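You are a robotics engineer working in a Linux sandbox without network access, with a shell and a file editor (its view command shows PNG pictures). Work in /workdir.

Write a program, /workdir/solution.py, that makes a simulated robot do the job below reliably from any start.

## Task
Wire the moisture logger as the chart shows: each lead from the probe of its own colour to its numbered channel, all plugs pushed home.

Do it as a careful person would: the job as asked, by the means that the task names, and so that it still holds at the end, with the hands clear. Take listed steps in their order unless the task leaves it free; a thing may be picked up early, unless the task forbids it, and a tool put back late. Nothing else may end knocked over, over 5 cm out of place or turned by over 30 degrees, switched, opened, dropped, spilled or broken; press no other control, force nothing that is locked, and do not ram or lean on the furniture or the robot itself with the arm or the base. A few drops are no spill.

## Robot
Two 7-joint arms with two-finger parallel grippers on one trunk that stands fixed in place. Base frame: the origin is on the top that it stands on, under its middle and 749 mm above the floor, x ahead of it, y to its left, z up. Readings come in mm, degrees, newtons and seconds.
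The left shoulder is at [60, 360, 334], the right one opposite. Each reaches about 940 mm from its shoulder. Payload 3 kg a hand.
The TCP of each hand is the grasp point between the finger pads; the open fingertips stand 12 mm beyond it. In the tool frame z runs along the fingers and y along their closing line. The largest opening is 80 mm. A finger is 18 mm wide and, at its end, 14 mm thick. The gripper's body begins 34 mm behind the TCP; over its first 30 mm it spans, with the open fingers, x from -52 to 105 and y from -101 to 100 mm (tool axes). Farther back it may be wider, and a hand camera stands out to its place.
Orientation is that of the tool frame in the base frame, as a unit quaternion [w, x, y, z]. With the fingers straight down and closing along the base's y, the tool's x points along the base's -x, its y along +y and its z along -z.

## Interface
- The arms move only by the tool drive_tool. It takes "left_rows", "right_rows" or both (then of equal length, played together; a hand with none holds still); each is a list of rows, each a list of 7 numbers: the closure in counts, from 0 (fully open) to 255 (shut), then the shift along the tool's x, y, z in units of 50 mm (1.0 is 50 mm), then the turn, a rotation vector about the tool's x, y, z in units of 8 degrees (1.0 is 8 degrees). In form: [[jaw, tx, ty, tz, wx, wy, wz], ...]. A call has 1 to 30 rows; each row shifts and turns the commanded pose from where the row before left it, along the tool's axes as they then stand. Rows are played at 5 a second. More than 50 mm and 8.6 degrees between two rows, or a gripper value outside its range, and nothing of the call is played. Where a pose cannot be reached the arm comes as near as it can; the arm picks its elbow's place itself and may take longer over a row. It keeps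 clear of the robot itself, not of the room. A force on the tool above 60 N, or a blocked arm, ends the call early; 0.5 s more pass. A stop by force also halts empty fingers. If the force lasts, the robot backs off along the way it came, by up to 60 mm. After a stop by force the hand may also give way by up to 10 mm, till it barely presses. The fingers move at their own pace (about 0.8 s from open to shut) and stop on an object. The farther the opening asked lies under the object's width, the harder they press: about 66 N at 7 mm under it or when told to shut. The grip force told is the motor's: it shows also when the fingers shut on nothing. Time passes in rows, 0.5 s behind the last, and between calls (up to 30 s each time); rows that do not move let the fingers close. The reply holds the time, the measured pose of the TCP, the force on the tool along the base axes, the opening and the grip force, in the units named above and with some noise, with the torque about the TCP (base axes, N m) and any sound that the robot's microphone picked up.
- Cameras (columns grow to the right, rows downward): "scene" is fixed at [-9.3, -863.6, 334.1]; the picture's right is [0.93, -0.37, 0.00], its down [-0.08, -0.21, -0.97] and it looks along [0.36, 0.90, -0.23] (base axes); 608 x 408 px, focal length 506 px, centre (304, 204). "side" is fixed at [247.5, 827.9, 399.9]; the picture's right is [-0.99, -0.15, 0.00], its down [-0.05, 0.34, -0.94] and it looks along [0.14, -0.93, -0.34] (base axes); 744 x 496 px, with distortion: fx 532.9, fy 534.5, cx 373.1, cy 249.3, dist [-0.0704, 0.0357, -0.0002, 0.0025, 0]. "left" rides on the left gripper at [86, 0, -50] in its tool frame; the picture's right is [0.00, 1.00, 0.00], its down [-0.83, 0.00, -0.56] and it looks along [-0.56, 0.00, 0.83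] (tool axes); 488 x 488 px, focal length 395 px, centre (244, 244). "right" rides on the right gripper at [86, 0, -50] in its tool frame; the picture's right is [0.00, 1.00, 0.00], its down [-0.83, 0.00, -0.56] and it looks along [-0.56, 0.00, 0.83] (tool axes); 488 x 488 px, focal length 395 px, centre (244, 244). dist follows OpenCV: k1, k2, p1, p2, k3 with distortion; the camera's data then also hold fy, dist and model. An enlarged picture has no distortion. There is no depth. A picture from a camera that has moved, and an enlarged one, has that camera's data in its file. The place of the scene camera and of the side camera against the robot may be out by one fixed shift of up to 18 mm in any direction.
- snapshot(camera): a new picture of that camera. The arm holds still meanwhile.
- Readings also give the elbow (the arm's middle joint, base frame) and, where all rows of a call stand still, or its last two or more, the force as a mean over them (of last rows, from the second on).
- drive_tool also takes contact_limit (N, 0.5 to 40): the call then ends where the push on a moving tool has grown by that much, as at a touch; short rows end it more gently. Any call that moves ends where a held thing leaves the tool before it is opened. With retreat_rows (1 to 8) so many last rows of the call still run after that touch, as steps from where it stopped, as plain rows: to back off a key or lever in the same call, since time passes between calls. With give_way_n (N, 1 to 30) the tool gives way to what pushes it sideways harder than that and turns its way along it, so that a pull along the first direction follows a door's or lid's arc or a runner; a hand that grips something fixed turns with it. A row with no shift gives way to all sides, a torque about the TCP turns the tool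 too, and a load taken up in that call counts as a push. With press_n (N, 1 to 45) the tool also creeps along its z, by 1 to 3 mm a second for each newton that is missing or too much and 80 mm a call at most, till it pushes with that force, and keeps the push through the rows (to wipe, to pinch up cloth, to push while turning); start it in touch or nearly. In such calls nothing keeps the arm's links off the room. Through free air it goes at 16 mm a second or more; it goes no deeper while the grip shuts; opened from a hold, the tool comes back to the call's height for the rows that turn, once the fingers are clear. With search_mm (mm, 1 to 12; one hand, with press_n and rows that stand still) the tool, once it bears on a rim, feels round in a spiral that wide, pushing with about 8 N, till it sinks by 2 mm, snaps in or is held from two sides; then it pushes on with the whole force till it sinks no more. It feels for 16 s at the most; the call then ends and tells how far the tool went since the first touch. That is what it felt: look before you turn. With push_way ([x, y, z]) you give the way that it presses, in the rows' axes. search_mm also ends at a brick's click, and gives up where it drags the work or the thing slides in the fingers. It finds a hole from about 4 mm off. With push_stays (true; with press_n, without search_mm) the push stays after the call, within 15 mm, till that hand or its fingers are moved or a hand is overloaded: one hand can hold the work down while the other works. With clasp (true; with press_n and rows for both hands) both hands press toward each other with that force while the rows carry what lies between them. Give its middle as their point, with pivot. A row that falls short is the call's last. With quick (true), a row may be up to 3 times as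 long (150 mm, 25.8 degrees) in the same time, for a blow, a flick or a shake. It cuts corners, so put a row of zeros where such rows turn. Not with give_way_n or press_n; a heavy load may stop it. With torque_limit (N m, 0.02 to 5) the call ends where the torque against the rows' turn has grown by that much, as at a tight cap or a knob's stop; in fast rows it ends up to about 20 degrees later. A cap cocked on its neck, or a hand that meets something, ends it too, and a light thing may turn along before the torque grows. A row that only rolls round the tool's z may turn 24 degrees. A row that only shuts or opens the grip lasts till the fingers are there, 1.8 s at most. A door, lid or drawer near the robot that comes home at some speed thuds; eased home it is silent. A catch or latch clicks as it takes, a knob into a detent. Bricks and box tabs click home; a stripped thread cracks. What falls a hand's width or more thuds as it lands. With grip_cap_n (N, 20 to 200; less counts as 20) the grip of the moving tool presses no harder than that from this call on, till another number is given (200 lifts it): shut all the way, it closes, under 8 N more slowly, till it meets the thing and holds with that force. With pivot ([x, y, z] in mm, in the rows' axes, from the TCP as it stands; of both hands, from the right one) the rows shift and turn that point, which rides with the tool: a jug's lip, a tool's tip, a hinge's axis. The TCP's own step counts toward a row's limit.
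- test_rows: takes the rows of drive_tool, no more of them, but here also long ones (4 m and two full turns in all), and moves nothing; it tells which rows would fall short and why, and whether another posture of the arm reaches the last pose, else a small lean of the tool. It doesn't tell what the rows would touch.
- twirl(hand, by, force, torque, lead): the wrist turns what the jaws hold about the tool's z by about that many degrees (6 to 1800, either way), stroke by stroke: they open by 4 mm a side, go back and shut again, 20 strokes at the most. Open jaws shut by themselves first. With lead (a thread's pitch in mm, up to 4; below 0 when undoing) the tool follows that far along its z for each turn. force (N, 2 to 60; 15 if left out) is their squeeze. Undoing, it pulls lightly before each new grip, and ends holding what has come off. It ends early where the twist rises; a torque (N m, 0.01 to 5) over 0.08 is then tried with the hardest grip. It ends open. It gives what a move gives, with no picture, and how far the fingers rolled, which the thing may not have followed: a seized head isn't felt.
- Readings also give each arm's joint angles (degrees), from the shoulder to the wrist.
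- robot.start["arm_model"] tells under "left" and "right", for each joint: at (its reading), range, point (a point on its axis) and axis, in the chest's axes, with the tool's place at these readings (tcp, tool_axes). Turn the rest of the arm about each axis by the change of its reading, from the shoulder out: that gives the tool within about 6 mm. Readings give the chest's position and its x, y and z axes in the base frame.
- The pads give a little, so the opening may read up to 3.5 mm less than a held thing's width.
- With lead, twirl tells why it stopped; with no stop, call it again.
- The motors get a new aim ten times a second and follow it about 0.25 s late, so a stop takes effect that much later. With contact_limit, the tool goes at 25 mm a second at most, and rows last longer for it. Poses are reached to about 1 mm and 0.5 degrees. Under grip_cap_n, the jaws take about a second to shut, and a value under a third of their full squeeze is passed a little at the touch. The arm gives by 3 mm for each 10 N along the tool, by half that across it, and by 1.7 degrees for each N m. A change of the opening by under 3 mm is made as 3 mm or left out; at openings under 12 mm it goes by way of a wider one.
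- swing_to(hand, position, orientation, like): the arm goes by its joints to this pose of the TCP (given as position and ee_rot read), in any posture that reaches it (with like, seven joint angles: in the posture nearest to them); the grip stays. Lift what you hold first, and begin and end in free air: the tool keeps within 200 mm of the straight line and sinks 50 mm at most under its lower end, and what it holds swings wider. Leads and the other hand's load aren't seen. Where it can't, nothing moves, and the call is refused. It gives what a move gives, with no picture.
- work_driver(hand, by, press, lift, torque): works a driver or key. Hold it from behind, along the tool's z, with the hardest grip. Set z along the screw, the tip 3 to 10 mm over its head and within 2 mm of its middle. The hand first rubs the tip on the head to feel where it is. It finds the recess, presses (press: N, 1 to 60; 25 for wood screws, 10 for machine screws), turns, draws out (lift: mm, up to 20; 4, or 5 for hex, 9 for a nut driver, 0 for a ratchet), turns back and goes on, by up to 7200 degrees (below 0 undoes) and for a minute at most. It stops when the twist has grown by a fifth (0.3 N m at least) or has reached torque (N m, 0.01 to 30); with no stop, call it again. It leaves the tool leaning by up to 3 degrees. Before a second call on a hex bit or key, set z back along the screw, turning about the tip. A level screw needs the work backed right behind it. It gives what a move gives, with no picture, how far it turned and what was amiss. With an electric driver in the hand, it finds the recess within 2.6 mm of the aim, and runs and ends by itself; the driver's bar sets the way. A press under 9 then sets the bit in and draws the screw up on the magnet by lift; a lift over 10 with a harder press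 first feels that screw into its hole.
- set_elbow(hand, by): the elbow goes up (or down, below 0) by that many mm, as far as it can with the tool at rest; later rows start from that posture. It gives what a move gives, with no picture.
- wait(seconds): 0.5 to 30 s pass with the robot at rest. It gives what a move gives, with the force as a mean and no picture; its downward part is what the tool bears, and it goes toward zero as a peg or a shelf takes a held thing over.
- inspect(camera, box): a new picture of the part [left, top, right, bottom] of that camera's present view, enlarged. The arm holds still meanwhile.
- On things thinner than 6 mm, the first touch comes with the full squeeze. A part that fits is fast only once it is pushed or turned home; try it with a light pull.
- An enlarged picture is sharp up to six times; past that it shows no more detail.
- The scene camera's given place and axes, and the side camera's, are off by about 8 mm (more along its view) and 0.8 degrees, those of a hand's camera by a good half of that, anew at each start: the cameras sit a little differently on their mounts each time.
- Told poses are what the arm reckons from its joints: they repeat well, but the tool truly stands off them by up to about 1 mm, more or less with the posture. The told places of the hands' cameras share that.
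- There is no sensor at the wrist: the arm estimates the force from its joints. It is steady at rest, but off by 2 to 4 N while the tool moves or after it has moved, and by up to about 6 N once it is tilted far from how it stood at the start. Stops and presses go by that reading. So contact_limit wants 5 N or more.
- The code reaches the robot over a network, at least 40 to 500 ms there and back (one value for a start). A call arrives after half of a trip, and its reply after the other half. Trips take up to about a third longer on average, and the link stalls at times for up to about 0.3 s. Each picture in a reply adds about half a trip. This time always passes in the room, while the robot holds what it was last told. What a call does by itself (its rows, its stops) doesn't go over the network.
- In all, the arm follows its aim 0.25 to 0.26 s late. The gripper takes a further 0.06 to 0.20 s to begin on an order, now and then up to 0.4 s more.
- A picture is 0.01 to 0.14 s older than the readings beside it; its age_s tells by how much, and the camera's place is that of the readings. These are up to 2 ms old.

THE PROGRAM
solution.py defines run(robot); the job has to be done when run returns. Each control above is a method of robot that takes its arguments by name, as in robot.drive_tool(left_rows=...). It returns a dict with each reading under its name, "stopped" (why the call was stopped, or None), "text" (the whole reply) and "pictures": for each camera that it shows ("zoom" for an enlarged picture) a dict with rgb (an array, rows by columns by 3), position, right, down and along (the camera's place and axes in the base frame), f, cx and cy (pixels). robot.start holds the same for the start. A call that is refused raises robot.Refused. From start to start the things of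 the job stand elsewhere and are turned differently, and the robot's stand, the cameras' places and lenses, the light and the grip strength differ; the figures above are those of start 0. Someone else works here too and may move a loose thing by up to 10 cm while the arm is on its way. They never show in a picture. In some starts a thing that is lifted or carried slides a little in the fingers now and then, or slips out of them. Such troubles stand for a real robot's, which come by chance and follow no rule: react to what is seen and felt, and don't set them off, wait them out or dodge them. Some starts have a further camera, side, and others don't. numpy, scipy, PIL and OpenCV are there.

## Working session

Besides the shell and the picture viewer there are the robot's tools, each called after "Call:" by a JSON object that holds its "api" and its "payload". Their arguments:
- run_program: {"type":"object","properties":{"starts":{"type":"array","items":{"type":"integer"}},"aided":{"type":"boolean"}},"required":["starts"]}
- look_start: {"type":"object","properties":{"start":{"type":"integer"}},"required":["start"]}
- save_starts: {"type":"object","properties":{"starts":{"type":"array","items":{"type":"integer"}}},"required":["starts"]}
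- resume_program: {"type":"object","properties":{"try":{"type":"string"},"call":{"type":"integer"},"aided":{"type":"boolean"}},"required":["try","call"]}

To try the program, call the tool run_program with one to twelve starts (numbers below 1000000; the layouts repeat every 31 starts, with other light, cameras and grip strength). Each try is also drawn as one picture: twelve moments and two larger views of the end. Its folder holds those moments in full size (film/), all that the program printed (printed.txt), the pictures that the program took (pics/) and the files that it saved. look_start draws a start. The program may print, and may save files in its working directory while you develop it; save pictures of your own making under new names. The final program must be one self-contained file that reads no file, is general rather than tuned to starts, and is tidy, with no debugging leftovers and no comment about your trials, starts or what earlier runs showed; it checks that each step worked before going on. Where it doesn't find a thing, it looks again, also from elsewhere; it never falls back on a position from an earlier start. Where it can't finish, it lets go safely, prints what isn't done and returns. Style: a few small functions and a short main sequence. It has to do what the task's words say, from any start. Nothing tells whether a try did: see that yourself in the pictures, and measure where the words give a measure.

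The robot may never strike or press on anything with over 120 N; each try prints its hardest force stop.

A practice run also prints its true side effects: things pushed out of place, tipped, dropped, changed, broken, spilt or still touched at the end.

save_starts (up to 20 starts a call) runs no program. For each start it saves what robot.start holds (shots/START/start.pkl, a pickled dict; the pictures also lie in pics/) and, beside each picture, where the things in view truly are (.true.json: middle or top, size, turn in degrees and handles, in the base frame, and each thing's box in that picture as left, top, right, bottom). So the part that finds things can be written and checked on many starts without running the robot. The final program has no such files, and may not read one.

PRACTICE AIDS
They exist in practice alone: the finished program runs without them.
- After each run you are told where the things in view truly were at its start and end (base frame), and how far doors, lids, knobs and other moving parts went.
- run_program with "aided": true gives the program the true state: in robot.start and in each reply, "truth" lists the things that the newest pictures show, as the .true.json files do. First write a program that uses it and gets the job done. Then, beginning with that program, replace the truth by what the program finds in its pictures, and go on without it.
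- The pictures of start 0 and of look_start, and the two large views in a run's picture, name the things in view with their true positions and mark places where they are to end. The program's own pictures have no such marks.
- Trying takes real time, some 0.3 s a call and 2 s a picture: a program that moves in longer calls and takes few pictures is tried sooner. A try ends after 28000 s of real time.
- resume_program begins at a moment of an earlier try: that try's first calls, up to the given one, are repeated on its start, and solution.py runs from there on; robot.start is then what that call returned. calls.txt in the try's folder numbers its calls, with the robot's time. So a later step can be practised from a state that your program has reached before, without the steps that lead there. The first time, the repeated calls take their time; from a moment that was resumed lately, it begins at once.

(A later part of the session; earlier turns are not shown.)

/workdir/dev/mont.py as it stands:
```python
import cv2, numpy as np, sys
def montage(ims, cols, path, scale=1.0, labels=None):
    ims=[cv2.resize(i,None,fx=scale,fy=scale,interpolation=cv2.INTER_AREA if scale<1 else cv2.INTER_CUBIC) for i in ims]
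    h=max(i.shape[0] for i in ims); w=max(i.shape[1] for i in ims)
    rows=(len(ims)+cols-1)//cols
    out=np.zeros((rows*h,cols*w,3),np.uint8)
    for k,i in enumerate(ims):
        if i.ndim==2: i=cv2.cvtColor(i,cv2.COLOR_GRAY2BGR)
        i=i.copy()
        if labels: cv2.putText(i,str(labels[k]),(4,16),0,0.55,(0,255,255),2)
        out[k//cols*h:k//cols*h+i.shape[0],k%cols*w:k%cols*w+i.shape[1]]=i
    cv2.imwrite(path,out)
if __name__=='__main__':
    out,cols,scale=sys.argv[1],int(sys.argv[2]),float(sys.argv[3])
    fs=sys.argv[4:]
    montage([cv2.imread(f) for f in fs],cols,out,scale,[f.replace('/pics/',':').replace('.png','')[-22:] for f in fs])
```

View /workdir/v/a.png

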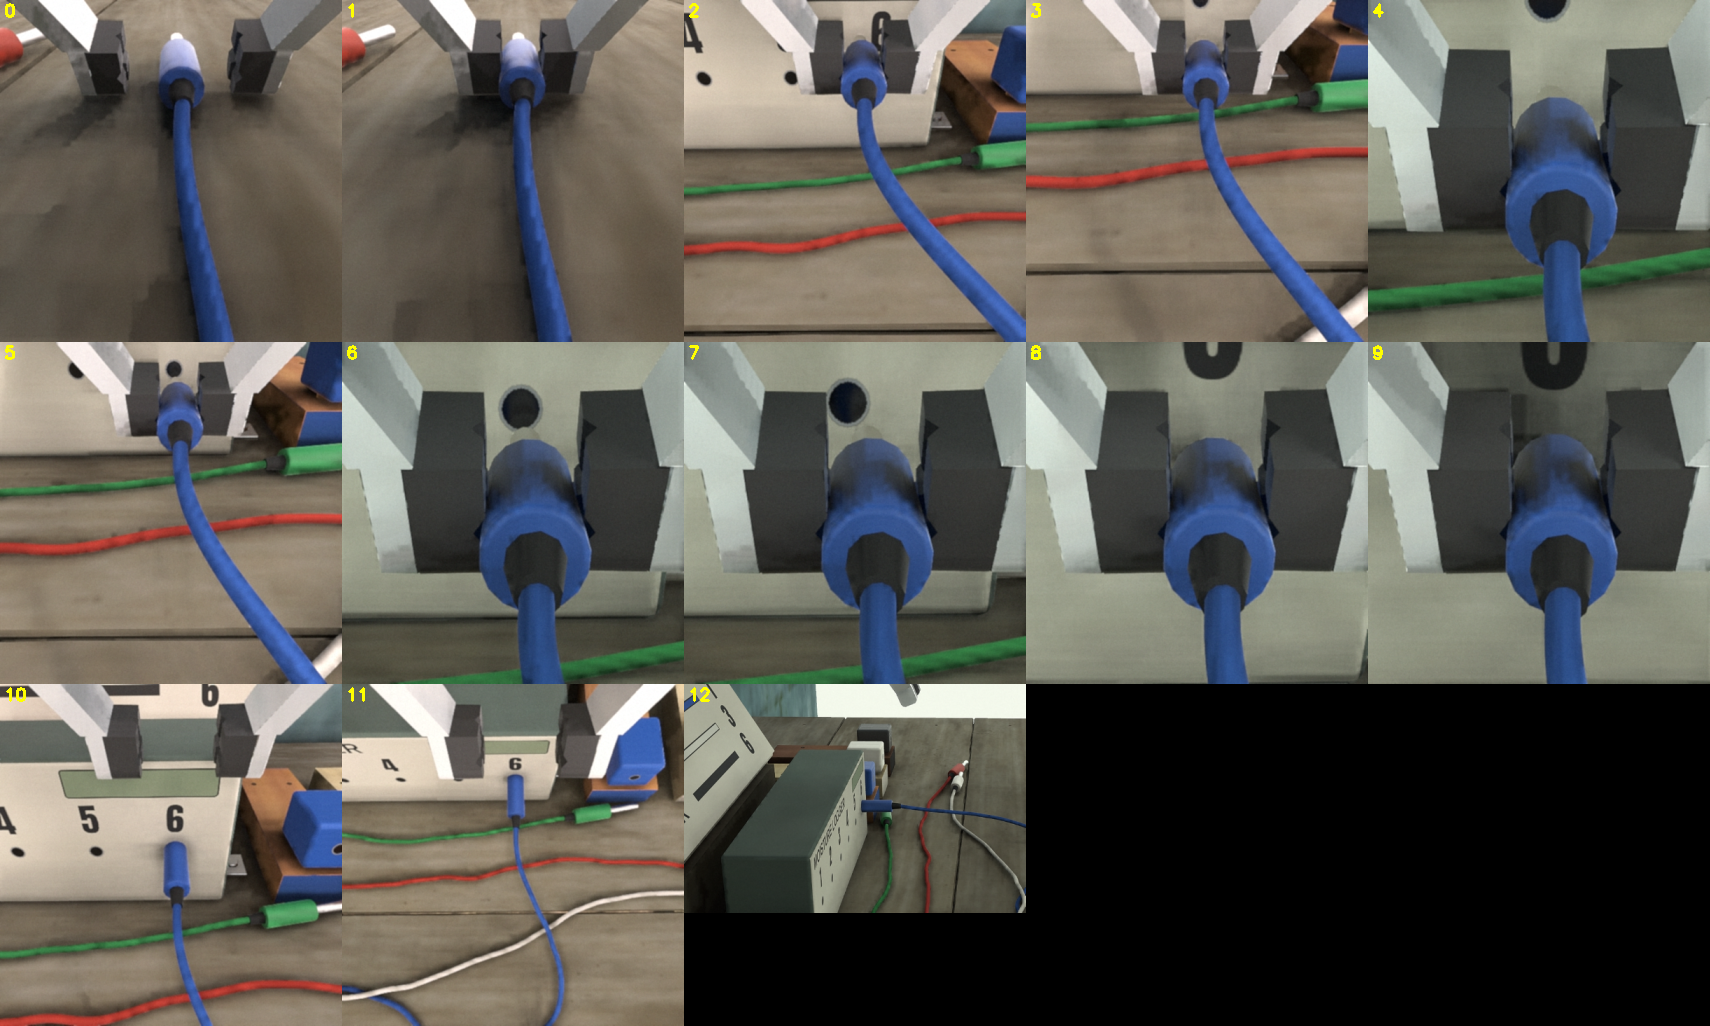

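```bash
cd /workdir; mkdir -p src
cat > src/a_base.py <<'E'
"""Wire the moisture logger: every lead from the probe of its colour to the channel on the chart."""
import itertools

import cv2
import numpy as np
from scipy import ndimage
from scipy.optimize import least_squares, linear_sum_assignment, minimize
from scipy.spatial.transform import Rotation

COLOURS = ("red", "yellow", "green", "blue", "white", "black")
UP = np.array([0.0, 0.0, 1.0])

SOCKET_HEIGHT = 48.0
CHANNEL_PLACES = 120.0 - 48.0 * np.arange(6)

CAMERA_PLACE = np.array([86.4, 0.0, -50.5])
CAMERA_WAY = np.array([-0.5625, 0.0, 0.8268])
LOOK_DOWN = -34.0


def heading(yaw):
    return np.array([np.cos(np.radians(yaw)), np.sin(np.radians(yaw)), 0.0])


def yaw_of(way):
    return np.degrees(np.arctan2(way[1], way[0]))


def wrap(angle, low=-180.0):
    return (angle - low) % 360.0 + low


def tool_axes(yaw, lean=0.0, roll=0.0):
    """Fingers down with the camera behind them; with lean they point ahead, toward yaw."""
    return Rotation.from_euler("ZXY", [yaw, roll, 180.0 - lean], degrees=True).as_matrix()


class Bench:
    """The work's frame: on the table under the middle of the logger's face; x into it, y to the left."""

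    def __init__(self, origin, yaw):
        self.origin, self.yaw = np.array(origin, float), yaw
        self.axes = np.array([heading(yaw), heading(yaw + 90), UP])

    def at(self, x, y, z):
        return self.origin + np.stack(np.broadcast_arrays(x, y, z), -1) @ self.axes

    def local(self, points):
        return (points - self.origin) @ self.axes.T


class View:
    """A hand camera's picture. The mount is the camera's shift and turn from its told place."""

    def __init__(self, picture, mount):
        self.picture, self.mount, self.rgb = picture, mount, picture["rgb"]

    def pose(self, mount=None):
        mount = self.mount if mount is None else mount
        axes = np.array([self.picture[k] for k in ("right", "down", "along")]).T
        turn = Rotation.from_rotvec(mount[3:], degrees=True).as_matrix()
        return self.picture["position"] + axes @ mount[:3], axes @ turn

    def project(self, points, mount=None):
        place, axes = self.pose(mount)
        seen = (points - place) @ axes
        centre = np.array([self.picture["cx"], self.picture["cy"]]) - 0.5
        return seen[..., :2] / np.maximum(seen[..., 2:], 1.0) * self.picture["f"] + centre

    def sample(self, points):
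        """The colours at a grid of points; NaN outside the picture and behind the open fingers."""
        image = self.rgb.astype(np.float32)
        image[-150:, :135] = image[-150:, -135:] = np.nan
        pixels = np.clip(self.project(points), -9, 9999).astype(np.float32)
        return cv2.remap(image, pixels, None, cv2.INTER_LINEAR, borderValue=(np.nan,) * 3)


class Arm:
    def __init__(self, robot, hand):
        self.robot, self.hand = robot, hand
        self.side = 1 if hand == "left" else -1
        self.shoulder = np.array(robot.start["arm_model"][hand]["point"][0]) + robot.start["chest position"]
        self.mount = np.zeros(6)
        self.closure = 0.0
        self.read(robot.start)

    def read(self, reply):
        self.place = np.array(reply[f"{self.hand}_position"], float)
        self.axes = Rotation.from_quat(np.roll(reply[f"{self.hand}_ee_rot"], -1)).as_matrix()
        self.force = np.array(reply[f"{self.hand}_ft_force"], float)
        self.width = reply[f"{self.hand}_grip_width"]
        self.joints = np.array(reply[f"{self.hand}_joint angles"], float)
        return reply

    def drive(self, rows, **options):
        rows = [[float(v) for v in (self.closure, *row)] for row in rows]
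        return self.read(self.robot.drive_tool(**{f"{self.hand}_rows": rows}, **options))

    def rows(self, poses, step):
        rows, place, axes = [], self.place, self.axes
        for goal, goal_axes in poses:
            turn = Rotation.from_matrix(axes.T @ goal_axes).as_rotvec(degrees=True)
            count = int(max(np.linalg.norm(goal - place) / step, np.linalg.norm(turn) / 8)) + 1
            for k in range(count):
                now = axes @ Rotation.from_rotvec(turn * k / count, degrees=True).as_matrix()
                rows.append([*((goal - place) @ now / count / 50), *(turn / count / 8)])
            place, axes = goal, goal_axes
        return rows

    def move(self, *poses, step=35.0, **options):
        """Go through the poses in straight lines; tell whether the hand got there."""
        rows = self.rows(poses, step)
        for first in range(0, len(rows), 30):
            reply = self.drive(rows[first:first + 30], **options)
            if reply["stopped"] or "out of reach" in reply["text"]:
                return False
        return True

    def swing(self, place, axes):
        bearing = yaw_of(place - self.shoulder)
        roll = wrap(self.side * (yaw_of(axes[:, 1]) - 90 - bearing), -225)
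        like = [-self.side * bearing, 0, 0, 140, 0, 50, np.clip(roll, -180, 90)]
        try:
            self.read(self.robot.swing_to(
                hand=self.hand, position=[float(v) for v in place], like=[float(v) for v in like],
                orientation=np.roll(Rotation.from_matrix(axes).as_quat(), 1).tolist()))
        except self.robot.Refused as e:
            print('refused', e)
            return False
        return np.linalg.norm(self.place - place) < 10

    def look(self):
        self.read(self.robot.wait(seconds=0.5))
        return View(self.robot.snapshot(camera=self.hand)["pictures"][self.hand], self.mount)

    def park(self):
        self.swing(self.shoulder + 380 * heading(self.side * 70) + 80 * UP, tool_axes(self.side * 50, -20))


def viewpoint(target, distance, yaw, lean, roll=0.0):
    """The tool pose at which the hand's camera has the target in the middle of its picture."""
    axes = tool_axes(yaw, lean, roll)
    return target - axes @ (CAMERA_PLACE + distance * CAMERA_WAY), axes
E
cat > dev/harness.py <<'E'


# ---- development harness
import sys, pickle, time
_run = run
LOG = []
TAG = ['']
class _Spy:
    def __init__(s, robot): s._r = robot; s.start = robot.start; s.Refused = robot.Refused; s.n = 0; s.t = 0; s.truth = robot.start.get('truth'); s.f = open('trace.txt', 'w', buffering=1)
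    def __getattr__(s, name):
        def call(**kw):
            s.n += 1
            who = '/'.join(f.f_code.co_name for f in _frames())
            try: r = getattr(s._r, name)(**kw)
            except s.Refused as e:
                print(s.n, name, who, 'REFUSED', e, file=s.f); raise
            s.t = r.get('t', s.t); s.truth = r.get('truth', s.truth)
            h = kw.get('hand') or ('left' if 'left_rows' in kw else 'right' if 'right_rows' in kw else None)
            extra = [l[:230] for l in r['text'].split('\n') if not l.startswith(('left_', 'right_', 'chest', 't:', 'left joints', 'right joints'))]
            for c in r['pictures'].values():
                LOG.append(dict(c, cam=kw.get('camera'), who=who, tag=TAG[0], truth=r.get('truth'), call=s.n)); extra = ['pic %d' % (len(LOG) - 1)]
            st = ' '.join('%s=%s' % (k[:5], r[h + '_' + k]) for k in ('position', 'ft_force', 'grip_width', 'joint angles')).replace(', ', ',') if h and 't' in r else ''
            if name != 'wait': print(s.n, s.t, name, h, who, st, *extra, file=s.f)
            return r
        return call
def _frames():
    f = sys._getframe(2); out = []
    while f and f.f_code.co_name != 'run': out.append(f); f = f.f_back
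    return out[::-1]
def dbg(*a):
    print('[%d %.0fs p%d]' % (SPY.n, SPY.t, len(LOG) - 1), *a)
def run(robot):
    global SPY
    real = sys.stdout; sys.stdout = open('out.txt', 'w', buffering=1); np.set_printoptions(precision=1, suppress=True, linewidth=200)
    SPY = _Spy(robot); t = time.time()
    try: _run(SPY)
    finally:
        print('real %.0f s, cpu %.0f s' % (time.time() - t, time.process_time()))
        for c in LOG: c['jpg'] = cv2.imencode('.jpg', c.pop('rgb'), [cv2.IMWRITE_JPEG_QUALITY, 97, cv2.IMWRITE_JPEG_SAMPLING_FACTOR, cv2.IMWRITE_JPEG_SAMPLING_FACTOR_444])[1]
        pickle.dump(dict(pics=LOG, **KEEP), open('log.pkl', 'wb')); sys.stdout = real
KEEP = {}
E
cat > dev/collect.py <<'E'


def grid(xs, ys):
    return np.meshgrid(xs, ys, indexing="ij")


def hue_masks(rgb):
    hue, saturation, value = cv2.split(cv2.cvtColor(np.nan_to_num(rgb), cv2.COLOR_RGB2HSV))
    return [(abs(wrap(hue - h)) < w) & (saturation > s) & (value > 45) for h, w, s in ((0, 12, .55), (47, 13, .65), (138, 30, .4), (222, 20, .45))]


def find_row(views):
    x, y = grid(np.arange(-200, 1000, 3.0), np.arange(-800, 800, 3.0))
    points = np.stack([x, y, np.full_like(x, 58)], -1)
    blobs = [[] for _ in range(4)]
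    for view in views:
        for found, mask in zip(blobs, hue_masks(view.sample(points))):
            labels, count = ndimage.label(ndimage.distance_transform_edt(ndimage.binary_fill_holes(mask)) > 4)
            found += [points[labels == k + 1].mean(0) for k in range(count)]
    best = None
    for four in itertools.product(*blobs):
        four = np.array(four)
        middle = four.mean(0)
        _, spread, ways = np.linalg.svd(four - middle)
        along = np.sort((four - middle) @ ways[0])
        gaps = np.diff(along)
        if gaps.min() > 60 and 350 < gaps.max() < 520 and spread[1] < (best[0] if best else 25):
            inward = np.cross(ways[0], UP)
            inward *= np.sign(inward @ middle)
            centre = middle + ways[0] * (along[gaps.argmax()] + gaps.max() / 2)
            best = spread[1], Bench((centre - 16 * inward) * [1, 1, 0] - 5 * UP, yaw_of(inward))
    return best and best[1]


def dark_spots(view):
    value = view.rgb.max(2)
    count, labels, stats, middles = cv2.connectedComponentsWithStats((value < 0.55 * cv2.medianBlur(value, 31)).astype(np.uint8))
    spots = []
    for k in range(1, count):
        area = stats[k, cv2.CC_STAT_AREA]
        if 12 < area < 500:
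            spread = np.cov(np.nonzero(labels == k)) + np.eye(2) / 12
            if area > 0.92 * 4 * np.pi * np.sqrt(np.linalg.det(spread)):
                spots.append(middles[k])
    return np.array(spots).reshape(-1, 2)


def match_channels(view, bench):
    spots = dark_spots(view)
    expected = view.project(bench.at(0, CHANNEL_PLACES, SOCKET_HEIGHT))
    share = np.linalg.norm(expected - expected[0], axis=1)[:, None] / np.linalg.norm(expected[5] - expected[0])
    near = [spots[np.linalg.norm(spots - end, axis=1) < 60] for end in expected[[0, 5]]]
    for first, last in itertools.product(*near):
        misses = np.linalg.norm((first + share * (last - first))[:, None] - spots, axis=2)
        if misses.min(1).max() < 5:
            return spots[misses.argmin(1)]
    return None


def adjust(bench, arms, sightings):
    def misfit(x):
        holes = Bench(x[:3], x[3]).at(0, CHANNEL_PLACES, SOCKET_HEIGHT)
        mounts = x[4:].reshape(2, 6)
        errors = [(view.project(holes, mounts[k]) - spots).ravel() for k, view, spots in sightings]
        return np.concatenate(errors + [(mounts / [8, 8, 10, 1, 1, 1]).ravel()])
    fit = least_squares(misfit, np.r_[bench.origin, bench.yaw, arms[0].mount, arms[1].mount])
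    arms[0].mount[:], arms[1].mount[:] = fit.x[4:].reshape(2, 6)
    KEEP['rms'] = fit.fun.std()
    return Bench(fit.x[:3], fit.x[3])


def run(robot):
    arms = [Arm(robot, 'left'), Arm(robot, 'right')]
    views = []
    for arm in arms: arm.move((arm.place * [1, 1, 0] + 420 * UP, arm.axes))
    TAG[0] = 'first'
    for arm in sorted(arms, key=lambda a: a.side * a.place[1]):
        arm.swing(np.array([380, arm.side * 250, 450.]), tool_axes(0, -25)); views.append(arm.look())
    bench = find_row(views)
    for x, y in ((250, 220), (560, 300)):
        if bench: break
        for arm in arms:
            arm.swing(np.array([x, arm.side * y, 450.]), tool_axes(0, -34)); views.append(arm.look())
        bench = find_row(views)
    print('rough', len(views), bench.origin, bench.yaw)
    sightings = []
    for k, arm in enumerate(arms):
        arms[1 - k].park()
        TAG[0] = 'cal'
        for distance, turn, lean in ((300, 0, 18), (290, -35, 12), (230, 0, 25), (250, 0, -8), (290, 35, 12)):
            if arm.swing(*viewpoint(bench.at(0, 0, SOCKET_HEIGHT), distance, bench.yaw + arm.side * turn, lean)):
                view = arm.look(); spots = match_channels(view, bench)
                if spots is None: print('no match', arm.hand, turn, lean); continue
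                sightings.append((k, view, spots)); bench = adjust(bench, arms, sightings)
        print(arm.hand, len(sightings), bench.origin, bench.yaw, arm.mount, KEEP['rms'])
        TAG[0] = 'chart'
        if arm.swing(*viewpoint(bench.at(190, 0, 215), 430, bench.yaw, 28)): arm.look()
        TAG[0] = 'probes'
        if arm.swing(*viewpoint(bench.at(0, arm.side * 310, SOCKET_HEIGHT), 220, bench.yaw, 8)): arm.look()
        TAG[0] = 'top'
        for y in (100, 350):
            if arm.swing(*viewpoint(bench.at(-160, arm.side * y, 0), 420, bench.yaw, LOOK_DOWN)): arm.look()
        TAG[0] = 'close'
        for x in (-90, -240):
            if arm.swing(*viewpoint(bench.at(x, arm.side * 260, 0), 220, bench.yaw + arm.side * 45, LOOK_DOWN)): arm.look()
    KEEP.update(bench=(bench.origin, bench.yaw), mounts={a.hand: a.mount for a in arms})
E
cat src/a_base.py dev/collect.py dev/harness.py > solution.py
```

```text
(no output)
```

Call:
{"api": "run_program", "payload": {"starts": [1,3,5,10], "aided": true}}

```text
start 1: the program ran to its end; ended at 93 s after 72 calls; force stops 0; side effects: none; picture: runs/008_start1/film.png
truly, at the start (base frame, mm): red lead middle [333.0, 158.0, -2.0]; red plug middle [534.0, 326.0, 3.0], turned -54.0 degrees; red plug middle [136.0, -14.0, 3.0], turned 117.0 degrees; yellow lead middle [223.0, 251.0, -2.0]; yellow plug middle [369.0, 448.0, 3.0], turned 167.0 degrees; green lead middle [354.0, 32.0, 0.0]; green plug middle [531.0, 196.0, 3.0], turned -91.0 degrees; green plug middle [147.0, -92.0, 3.0], turned -89.0 degrees; blue lead middle [394.0, 261.0, -1.0]; blue plug middle [606.0, 424.0, 3.0], turned -51.0 degrees; blue plug middle [171.0, 112.0, 3.0], turned 122.0 degrees; white lead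 middle [433.0, 145.0, -2.0]; white plug middle [644.0, 297.0, 3.0], turned -74.0 degrees; white plug middle [222.0, -13.0, 3.0], turned 115.0 degrees; black lead middle [261.0, 155.0, -2.0]; black plug middle [445.0, 351.0, 3.0], turned -43.0 degrees
truly, at the end (base frame, mm): red lead middle [333.0, 158.0, -2.0]; red plug middle [534.0, 326.0, 3.0], turned -54.0 degrees; red plug middle [136.0, -14.0, 3.0], turned 117.0 degrees; yellow lead middle [223.0, 251.0, -2.0]; yellow plug middle [369.0, 448.0, 3.0], turned 167.0 degrees; yellow plug middle [-10.0, 148.0, 3.0], turned -56.0 degrees; green lead middle [354.0, 32.0, 0.0]; green plug middle [531.0, 196.0, 3.0], turned -91.0 degrees; green plug middle [147.0, -92.0, 3.0], turned -89.0 degrees; blue lead middle [394.0, 261.0, -1.0]; blue plug middle [606.0, 424.0, 3.0], turned -51.0 degrees; blue plug middle [171.0, 112.0, 3.0], turned 122.0 degrees; white lead middle [433.0, 145.0, -2.0]; white plug middle [644.0, 297.0, 3.0], turned -74.0 degrees; white plug middle [222.0, -13.0, 3.0], turned 115.0 degrees; black lead middle [261.0, 155.0, -2.0]

start 3: the program ran to its end; ended at 104 s after 76 calls; force stops 0; side effects: none; picture: runs/008_start3/film.png
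truly, at the start (base frame, mm): red lead middle [438.0, -6.0, 3.0]; red plug middle [411.0, 250.0, 6.0], turned -12.0 degrees; red plug middle [482.0, -264.0, 6.0], turned 176.0 degrees; yellow lead middle [266.0, -222.0, 2.0]; yellow plug middle [266.0, 45.0, 6.0], turned -178.0 degrees; yellow plug middle [242.0, -488.0, 6.0], turned -11.0 degrees; green lead middle [406.0, -157.0, 2.0]; green plug middle [429.0, 105.0, 6.0], turned 164.0 degrees; green plug middle [369.0, -417.0, 6.0], turned -20.0 degrees; blue lead middle [312.0, -54.0, 2.0]; blue plug middle [338.0, 208.0, 6.0], turned -21.0 degrees; blue plug middle [301.0, -317.0, 6.0], turned -180.0 degrees; white lead middle [412.0, -158.0, 2.0]; white plug middle [359.0, 104.0, 6.0], turned -170.0 degrees; white plug middle [466.0, -413.0, 6.0], turned -4.0 degrees; black lead middle [231.0, -17.0, 2.0]
truly, at the end (base frame, mm): red lead middle [438.0, -6.0, 3.0]; red plug middle [411.0, 250.0, 6.0], turned -12.0 degrees; red plug middle [482.0, -264.0, 6.0], turned 176.0 degrees; yellow lead middle [266.0, -222.0, 2.0]; yellow plug middle [266.0, 45.0, 6.0], turned -178.0 degrees; yellow plug middle [242.0, -488.0, 6.0], turned -11.0 degrees; green lead middle [406.0, -157.0, 2.0]; green plug middle [429.0, 105.0, 6.0], turned 164.0 degrees; green plug middle [369.0, -417.0, 6.0], turned -20.0 degrees; blue lead middle [312.0, -54.0, 2.0]; blue plug middle [338.0, 208.0, 6.0], turned -21.0 degrees; blue plug middle [301.0, -317.0, 6.0], turned -180.0 degrees; white lead middle [412.0, -158.0, 2.0]; white plug middle [359.0, 104.0, 6.0], turned -170.0 degrees; white plug middle [466.0, -413.0, 6.0], turned -4.0 degrees; black lead middle [231.0, -17.0, 2.0]

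start 5: the program ran to its end; ended at 118 s after 76 calls; force stops 0; side effects: none; picture: runs/008_start5/film.png
truly, at the start (base frame, mm): red lead middle [448.0, -111.0, 1.0]; red plug middle [461.0, 156.0, 5.0], turned 1.0 degrees; red plug middle [445.0, -379.0, 5.0], turned -178.0 degrees; yellow lead middle [193.0, 95.0, 1.0]; yellow plug middle [242.0, 332.0, 5.0], turned -148.0 degrees; yellow plug middle [141.0, -147.0, 5.0], turned 20.0 degrees; green lead middle [417.0, 4.0, 1.0]; green plug middle [474.0, 255.0, 5.0], turned 147.0 degrees; green plug middle [409.0, -262.0, 5.0], turned -4.0 degrees; blue lead middle [298.0, -4.0, 1.0]; blue plug middle [346.0, 236.0, 5.0], turned 136.0 degrees; blue plug middle [253.0, -252.0, 5.0], turned -34.0 degrees; white lead middle [345.0, -103.0, 1.0]; white plug middle [325.0, 155.0, 5.0], turned 16.0 degrees; white plug middle [343.0, -357.0, 5.0], turned -148.0 degrees; black lead middle [268.0, 124.0, 2.0]
truly, at the end (base frame, mm): red lead middle [448.0, -111.0, 1.0]; red plug middle [461.0, 156.0, 5.0], turned 1.0 degrees; red plug middle [445.0, -379.0, 5.0], turned -178.0 degrees; yellow lead middle [193.0, 95.0, 1.0]; yellow plug middle [242.0, 332.0, 5.0], turned -148.0 degrees; yellow plug middle [141.0, -147.0, 5.0], turned 20.0 degrees; green lead middle [417.0, 4.0, 1.0]; green plug middle [474.0, 255.0, 5.0], turned 147.0 degrees; green plug middle [409.0, -262.0, 5.0], turned -4.0 degrees; blue lead middle [298.0, -4.0, 1.0]; blue plug middle [346.0, 236.0, 5.0], turned 136.0 degrees; blue plug middle [253.0, -252.0, 5.0], turned -34.0 degrees; white lead middle [345.0, -103.0, 1.0]; white plug middle [325.0, 155.0, 5.0], turned 16.0 degrees; white plug middle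 [343.0, -357.0, 5.0], turned -148.0 degrees; black lead middle [268.0, 124.0, 2.0]

start 10: the program ran to its end; ended at 111 s after 72 calls; force stops 0; side effects: none; picture: runs/008_start10/film.png
truly, at the start (base frame, mm): red lead middle [419.0, 213.0, -1.0]; red plug middle [573.0, 418.0, 3.0], turned -4.0 degrees; red plug middle [221.0, 33.0, 3.0], turned 138.0 degrees; yellow lead middle [342.0, 318.0, 1.0]; yellow plug middle [485.0, 525.0, 3.0], turned 133.0 degrees; yellow plug middle [175.0, 150.0, 3.0], turned -89.0 degrees; green lead middle [323.0, -12.0, -1.0]; green plug middle [530.0, 154.0, 3.0], turned -45.0 degrees; green plug middle [142.0, -200.0, 3.0], turned 117.0 degrees; blue lead middle [303.0, 155.0, -1.0]; blue plug middle [467.0, 360.0, 3.0], turned 156.0 degrees; blue plug middle [141.0, -51.0, 3.0], turned -31.0 degrees; white lead middle [404.0, 79.0, 0.0]; white plug middle [571.0, 277.0, 3.0], turned -33.0 degrees; white plug middle [176.0, -48.0, 3.0], turned 116.0 degrees; black lead middle [220.0, 115.0, -2.0]
truly, at the end (base frame, mm): red lead middle [419.0, 213.0, -1.0]; red plug middle [573.0, 418.0, 3.0], turned -4.0 degrees; red plug middle [221.0, 33.0, 3.0], turned 138.0 degrees; yellow lead middle [342.0, 318.0, 1.0]; yellow plug middle [485.0, 525.0, 3.0], turned 133.0 degrees; yellow plug middle [175.0, 150.0, 3.0], turned -89.0 degrees; green lead middle [323.0, -12.0, -1.0]; green plug middle [530.0, 154.0, 3.0], turned -45.0 degrees; green plug middle [142.0, -200.0, 3.0], turned 117.0 degrees; blue lead middle [303.0, 155.0, -1.0]; blue plug middle [467.0, 360.0, 3.0], turned 156.0 degrees; blue plug middle [141.0, -51.0, 3.0], turned -31.0 degrees; white lead middle [404.0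, 79.0, 0.0]; white plug middle [571.0, 277.0, 3.0], turned -33.0 degrees; white plug middle [176.0, -48.0, 3.0], turned 116.0 degrees; black lead middle [220.0, 115.0, -2.0]
```

```bash
cd /workdir; for d in $(ls -d runs/* | tail -4); do echo $d; cut -c1-250 $d/out.txt; done
```

```text
runs/008_start1
rough 2 [448.   31.1  -5. ] -43.951914854310964
left 5 [446.   39.4  -5.6] -46.78494852240937 [ 5.4 -2.  -1.  -0.4 -0.3  0. ] 0.18293981937476336
right 10 [446.6  38.9  -4.8] -46.736011800832 [ 6.3 -3.9  3.5  0.3 -0.2 -0.2] 0.3573312139115657
refused it found no way there; nothing moved
refused it found no way there; nothing moved
real 52 s, cpu 1 s
runs/008_start10
rough 2 [454.1  47.4  -5. ] -42.7094690930777
left 5 [453.4  51.5  -3. ] -43.90394356993004 [-0.3 -0.1  5.8 -0.1  0.1  0.1] 0.12652355706681717
right 10 [453.2  51.6  -3.6] -43.79980299124543 [-0.9 -0.2  0.7 -0.1  0.2  0.4] 0.18771722742875843
refused it found no way there; nothing moved
refused it found no way there; nothing moved
real 57 s, cpu 1 s
runs/008_start3
rough 2 [ 494.4 -108.7   -5. ] 3.4545453630927456
no match left -35 12
no match left 35 12
left 3 [ 487.  -111.4   -0.6] 2.9755791807515397 [ 0.   2.3  3.3 -0.  -0.1  0. ] 0.15209751467568283
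no match right -35 12
no match right 35 12
right 6 [ 487.4 -109.2   -0.8] 3.0536826177125524 [-1.2 -1.4 -4.5  0.3  0.1  0.2] 0.21400293471992046
real 53 s, cpu 1 s
runs/008_start5
rough 2 [487.  -39.7  -5. ] -3.8092976147271536
no match left -35 12
left 4 [478.9 -37.9  -1. ] -3.3132848246100126 [-1.8 -3.4  7.   0.2  0.5 -0.2] 0.2246109017400081
no match right -35 12
no match right 0 -8
no match right 35 12
right 6 [478.9 -37.9  -1. ] -3.307145555567611 [ 1.3  0.8 -8.3  0.2 -0.2 -0. ] 0.21667888599316362
real 59 s, cpu 1 s
```

```bash
cd /workdir; cat > dev/lib.py <<'E'
import pickle,sys,cv2,glob,numpy as np,runpy
sys.path.insert(0,'/workdir/dev')
from mont import montage
np.set_printoptions(precision=1,suppress=True,linewidth=200)
def load(d):
    if not d.startswith(('runs','/')): d='/workdir/runs/'+d
    D=pickle.load(open(d+'/log.pkl','rb'))
    for c in D['pics']: c['rgb']=cv2.imdecode(c['jpg'],1)
    return D
def src(*files):
    g={'dbg':lambda *a:None}
    exec(compile(''.join(open(f).read() for f in files),'x','exec'),g); return g
def up(c): return np.ascontiguousarray(c['rgb'][::-1,::-1,::-1])
E
cat > dev/show.py <<'E'
from lib import *
L=load(sys.argv[1])['pics']
idx=list(range(len(L)))
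if len(sys.argv)>4: idx=[i for i in eval(sys.argv[4]) if i<len(L)]
def im(c):
    i=c['rgb'][...,::-1]
    return i[::-1,::-1] if i.shape[0]==i.shape[1] else cv2.resize(i,(488,488*i.shape[0]//i.shape[1]))
montage([im(L[i]) for i in idx],int(sys.argv[2]),'v/a.png',float(sys.argv[3]),idx)
E
python3 dev/show.py 008_start5 6 0.55 "[0,1,3,4,7,8,9,10,11,12,14,16,17,18,19,20,21,22]"; cat > dev/mos.py <<'E'
from lib import *
globals().update(src('src/a_base.py'))
ims=[]
for d in sys.argv[1:]:
    D=load(d); b=Bench(*D['bench'])
    x,y=np.meshgrid(np.arange(120,-480,-1.5),np.arange(620,-620,-1.5),indexing='ij')
    P=b.at(x,y,5); acc=np.zeros(P.shape);w=np.full(x.shape,1e9)
    for c in D['pics']:
        if c['tag'] in('top','first'):
            v=View(c,D['mounts'][c['cam']]); s=v.sample(P); dd=np.linalg.norm(P-v.pose()[0],axis=-1)+(500 if c['tag']=='first' else 0); m=(dd<w)&~np.isnan(s[...,0]); acc[m]=s[m]; w[m]=dd[m]
    im=acc.astype(np.uint8)[...,::-1].copy()
    for p in ([60,360,0],[60,-360,0],[0,0,0]):
        q=b.local(np.array(p)); cv2.circle(im,(int((620-q[1])/1.5),int((120-q[0])/1.5)),5,(255,0,255),-1)
    ims.append(im)
montage(ims,2,'v/b.png',1,sys.argv[1:])
E
python3 dev/mos.py 008_start{1,10,3,5}
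```

```text
(no output)
```

View /workdir/v/a.png

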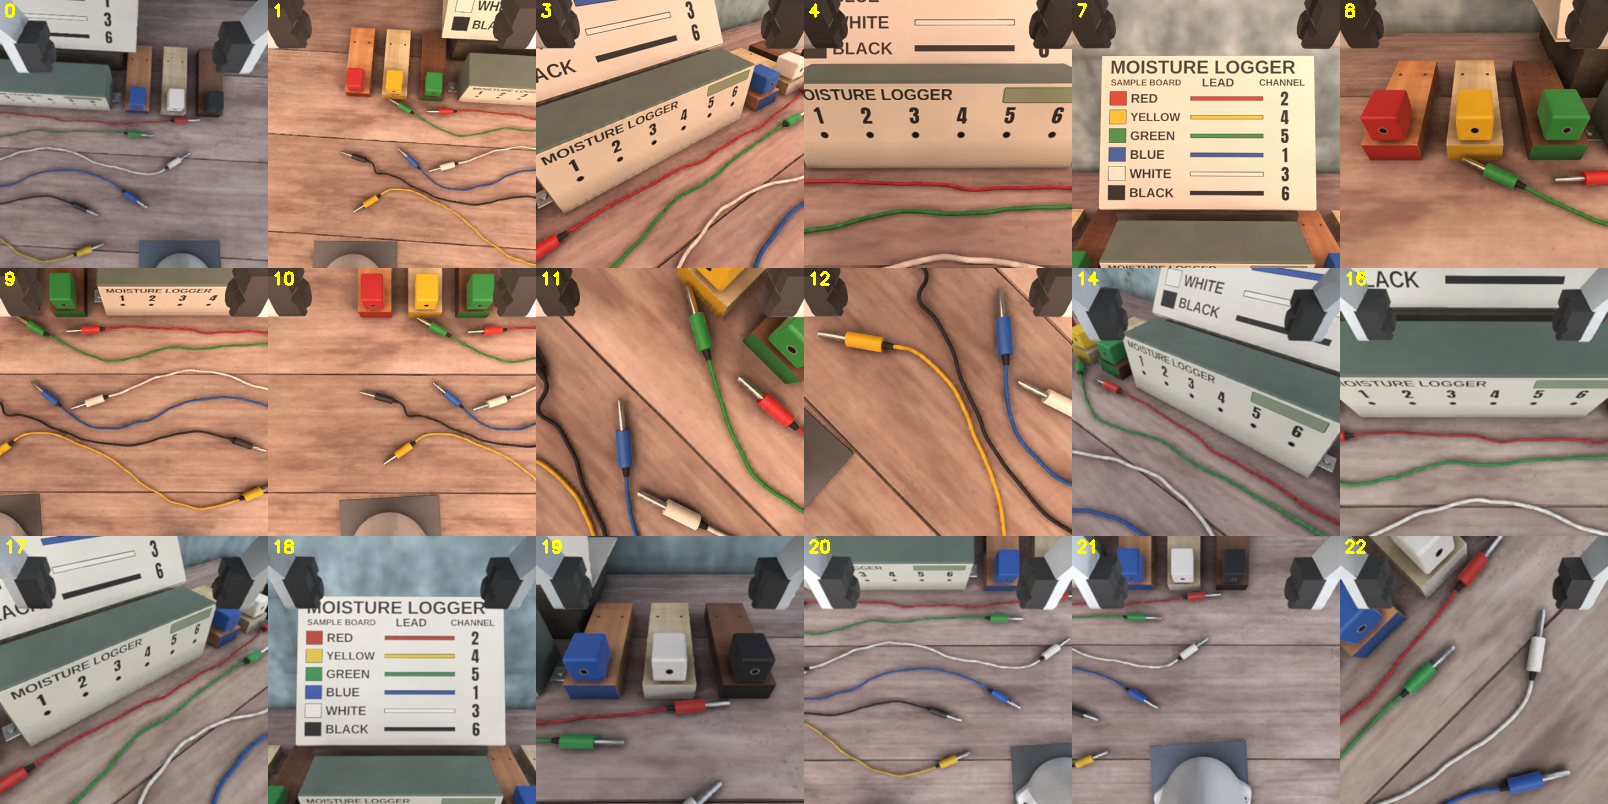

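View /workdir/v/b.png

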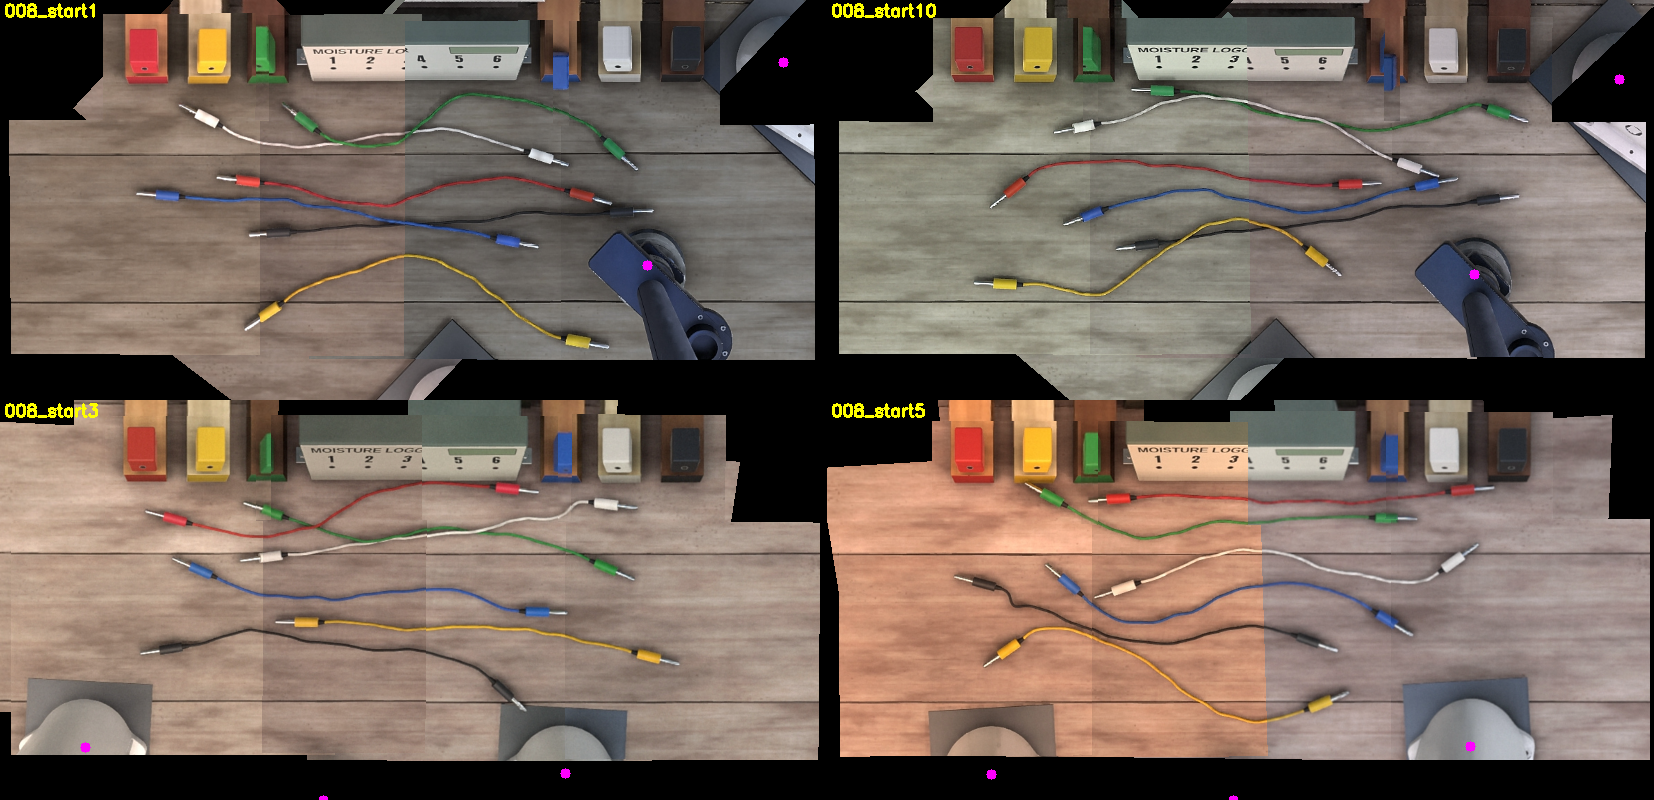

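```bash
cd /workdir; cat > dev/exp.py <<'E'


def jaw(w): return 255*(1-w/80)
def drop(lean): return 12*np.cos(np.radians(lean))+9*abs(np.sin(np.radians(lean)))
def run(robot):
    L,R = Arm(robot,'left'), Arm(robot,'right'); b=Bench([478.9,-37.9,-1],-3.31)
    L.mount[:]=[-1.8,-3.4,7,.2,.5,-.2]; R.mount[:]=[1.3,.8,-8.3,.2,-.2,0]
    for arm in (L,R): arm.move((arm.place * [1, 1, 0] + 420 * UP, arm.axes))
    def top(arm,x,y): arm.closure=0; arm.move((arm.place+80*UP,arm.axes)); arm.swing(*viewpoint(b.at(x,y,0),300,b.yaw,LOOK_DOWN)); arm.look()
    for arm,o,p,q,h,lean in ((R,L,(-19,-292),(-110,-330),5,10),(L,R,(-28,182),(-110,182),14,12)):
        o.park(); top(arm,-90,p[1]); A=tool_axes(b.yaw,lean); arm.swing(b.at(*p,110),A); arm.closure=255
        arm.move((b.at(*p,110),A)); arm.move((b.at(*p,h+drop(lean)+2),A),step=15); arm.look()
        rows=arm.rows([(b.at(*q,h+drop(lean)+2),A)],8)
        arm.drive([[0]*6]*4+rows,press_n=7); arm.look(); top(arm,-90,p[1])
    L.park(); arm=R
    top(arm,-200,-200)
    A=tool_axes(b.yaw-122,0); p=(-172,-165); arm.swing(b.at(*p,110),A); arm.closure=jaw(20); arm.move((b.at(*p,110),A)); arm.move((b.at(*p,11.5),A),step=15); arm.look()
    arm.closure=255; arm.drive([[0]*6],grip_cap_n=20); arm.move((b.at(*p,60),A),step=15); robot.inspect(camera='scene',box=[200,200,400,333])
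    A=tool_axes(b.yaw-80,0); p=(-270,-165); arm.move((b.at(*p,60),A),(b.at(*p,14),A),step=15); arm.closure=jaw(20); arm.drive([[0]*6]); top(arm,-200,-200)
    p=np.array([343,-357,-1.])-12*heading(-58); A=tool_axes(-58,0); arm.swing(p+110*UP,A); arm.closure=jaw(22); arm.move((p+110*UP,A)); arm.move((p+16.5*UP,A),step=15)
    arm.closure=255; arm.drive([[0]*6],grip_cap_n=200); arm.look(); A=tool_axes(b.yaw,0); arm.move((p+80*UP,arm.axes),(b.at(-80,-310,62),A),step=15); arm.move((b.at(-56,-310,16.5+41),A)); arm.look()
    arm.drive([[0]*6]*2,press_n=45,search_mm=6,push_way=[-1,0,0]); arm.look(); arm.closure=jaw(24); arm.drive([[0]*6]); arm.move((arm.place+80*UP,arm.axes)); top(arm,-90,-250)
E
cat src/a_base.py dev/exp.py dev/harness.py > solution.py
```

```text
(no output)
```

Call:
{"api": "run_program", "payload": {"starts": [5], "aided": true}}

```text
start 5: the program ran to its end; ended at 142 s after 74 calls; force stops 1, the hardest at 67 N; side effects: none; picture: runs/009_start5/film.png
truly, at the start (base frame, mm): red lead middle [448.0, -111.0, 1.0]; red plug middle [461.0, 156.0, 5.0], turned 1.0 degrees; red plug middle [445.0, -379.0, 5.0], turned -178.0 degrees; yellow lead middle [193.0, 95.0, 1.0]; yellow plug middle [242.0, 332.0, 5.0], turned -148.0 degrees; yellow plug middle [141.0, -147.0, 5.0], turned 20.0 degrees; green lead middle [417.0, 4.0, 1.0]; green plug middle [474.0, 255.0, 5.0], turned 147.0 degrees; green plug middle [409.0, -262.0, 5.0], turned -4.0 degrees; blue lead middle [298.0, -4.0, 1.0]; blue plug middle [346.0, 236.0, 5.0], turned 136.0 degrees; blue plug middle [253.0, -252.0, 5.0], turned -34.0 degrees; white lead middle [345.0, -103.0, 1.0]; white plug middle [325.0, 155.0, 5.0], turned 16.0 degrees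; white plug middle [343.0, -357.0, 5.0], turned -148.0 degrees; black lead middle [268.0, 124.0, 2.0]
truly, at the end (base frame, mm): red lead middle [433.0, -164.0, 2.0]; red plug middle [463.0, 102.0, 6.0], turned 176.0 degrees; red plug middle [387.0, -425.0, 6.0], turned 1.0 degrees; yellow lead middle [193.0, 95.0, 1.0]; yellow plug middle [242.0, 332.0, 5.0], turned -148.0 degrees; yellow plug middle [141.0, -147.0, 5.0], turned 20.0 degrees; green lead middle [394.0, 6.0, 1.0]; green plug middle [452.0, 245.0, 6.0], turned 133.0 degrees; green plug middle [409.0, -259.0, 6.0], turned -2.0 degrees; blue lead middle [298.0, -4.0, 1.0]; blue plug middle [346.0, 236.0, 5.0], turned 136.0 degrees; blue plug middle [253.0, -252.0, 6.0], turned -34.0 degrees; white lead middle [345.0, -146.0, 11.0]; white plug middle [329.0, 118.0, 6.0], turned -2.0 degrees; white plug middle [455.0, -347.0, 47.0], turned -90.0 degrees; black lead middle [268.0, 124.0, 2.0]
```

```bash
cd /workdir; d=$(ls -d runs/* | tail -1); grep -v "move/\|swing\|look" $d/trace.txt | sed 's/joint=[^ ]*//' | cut -c1-300; python3 dev/show.py $d 6 0.6
```

```text
13 24.6 drive_tool right drive posit=[355.0,-360.3,14.4] ft_fo=[7.6,2.8,12.3] grip_=0.0 
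30 57.1 drive_tool left drive posit=[386.0,149.2,12.5] ft_fo=[8.4,1.5,14.5] grip_=0.0  stops so far: 1, the hardest at 67 N
47 89.1 drive_tool right drive posit=[297.4,-193.1,71.3] ft_fo=[-1.2,0.2,-1.2] grip_=0.0  stops so far: 1, the hardest at 67 N
49 90.2 inspect None   pic 10
51 93.3 drive_tool right drive posit=[297.7,-192.5,70.3] ft_fo=[-1.6,1.0,-0.4] grip_=20.0  stops so far: 1, the hardest at 67 N
59 113.3 drive_tool right drive posit=[337.0,-347.4,15.3] ft_fo=[0.2,0.7,-0.3] grip_=12.4  stops so far: 1, the hardest at 67 N
66 128.3 drive_tool right drive posit=[438.6,-345.9,56.8] ft_fo=[-1.9,1.5,-0.8] grip_=12.4  the right tool went since the first touch: [18.3, -0.9, 0.0] heard: snap stops so far: 1, the hardest at 67 N stopped in row 2 (right hand): it sank and bears again, or is held from two sides; the commanded p
69 131.5 drive_tool right drive posit=[438.7,-345.9,56.8] ft_fo=[0.0,0.9,-0.6] grip_=24.4  stops so far: 1, the hardest at 67 N
```

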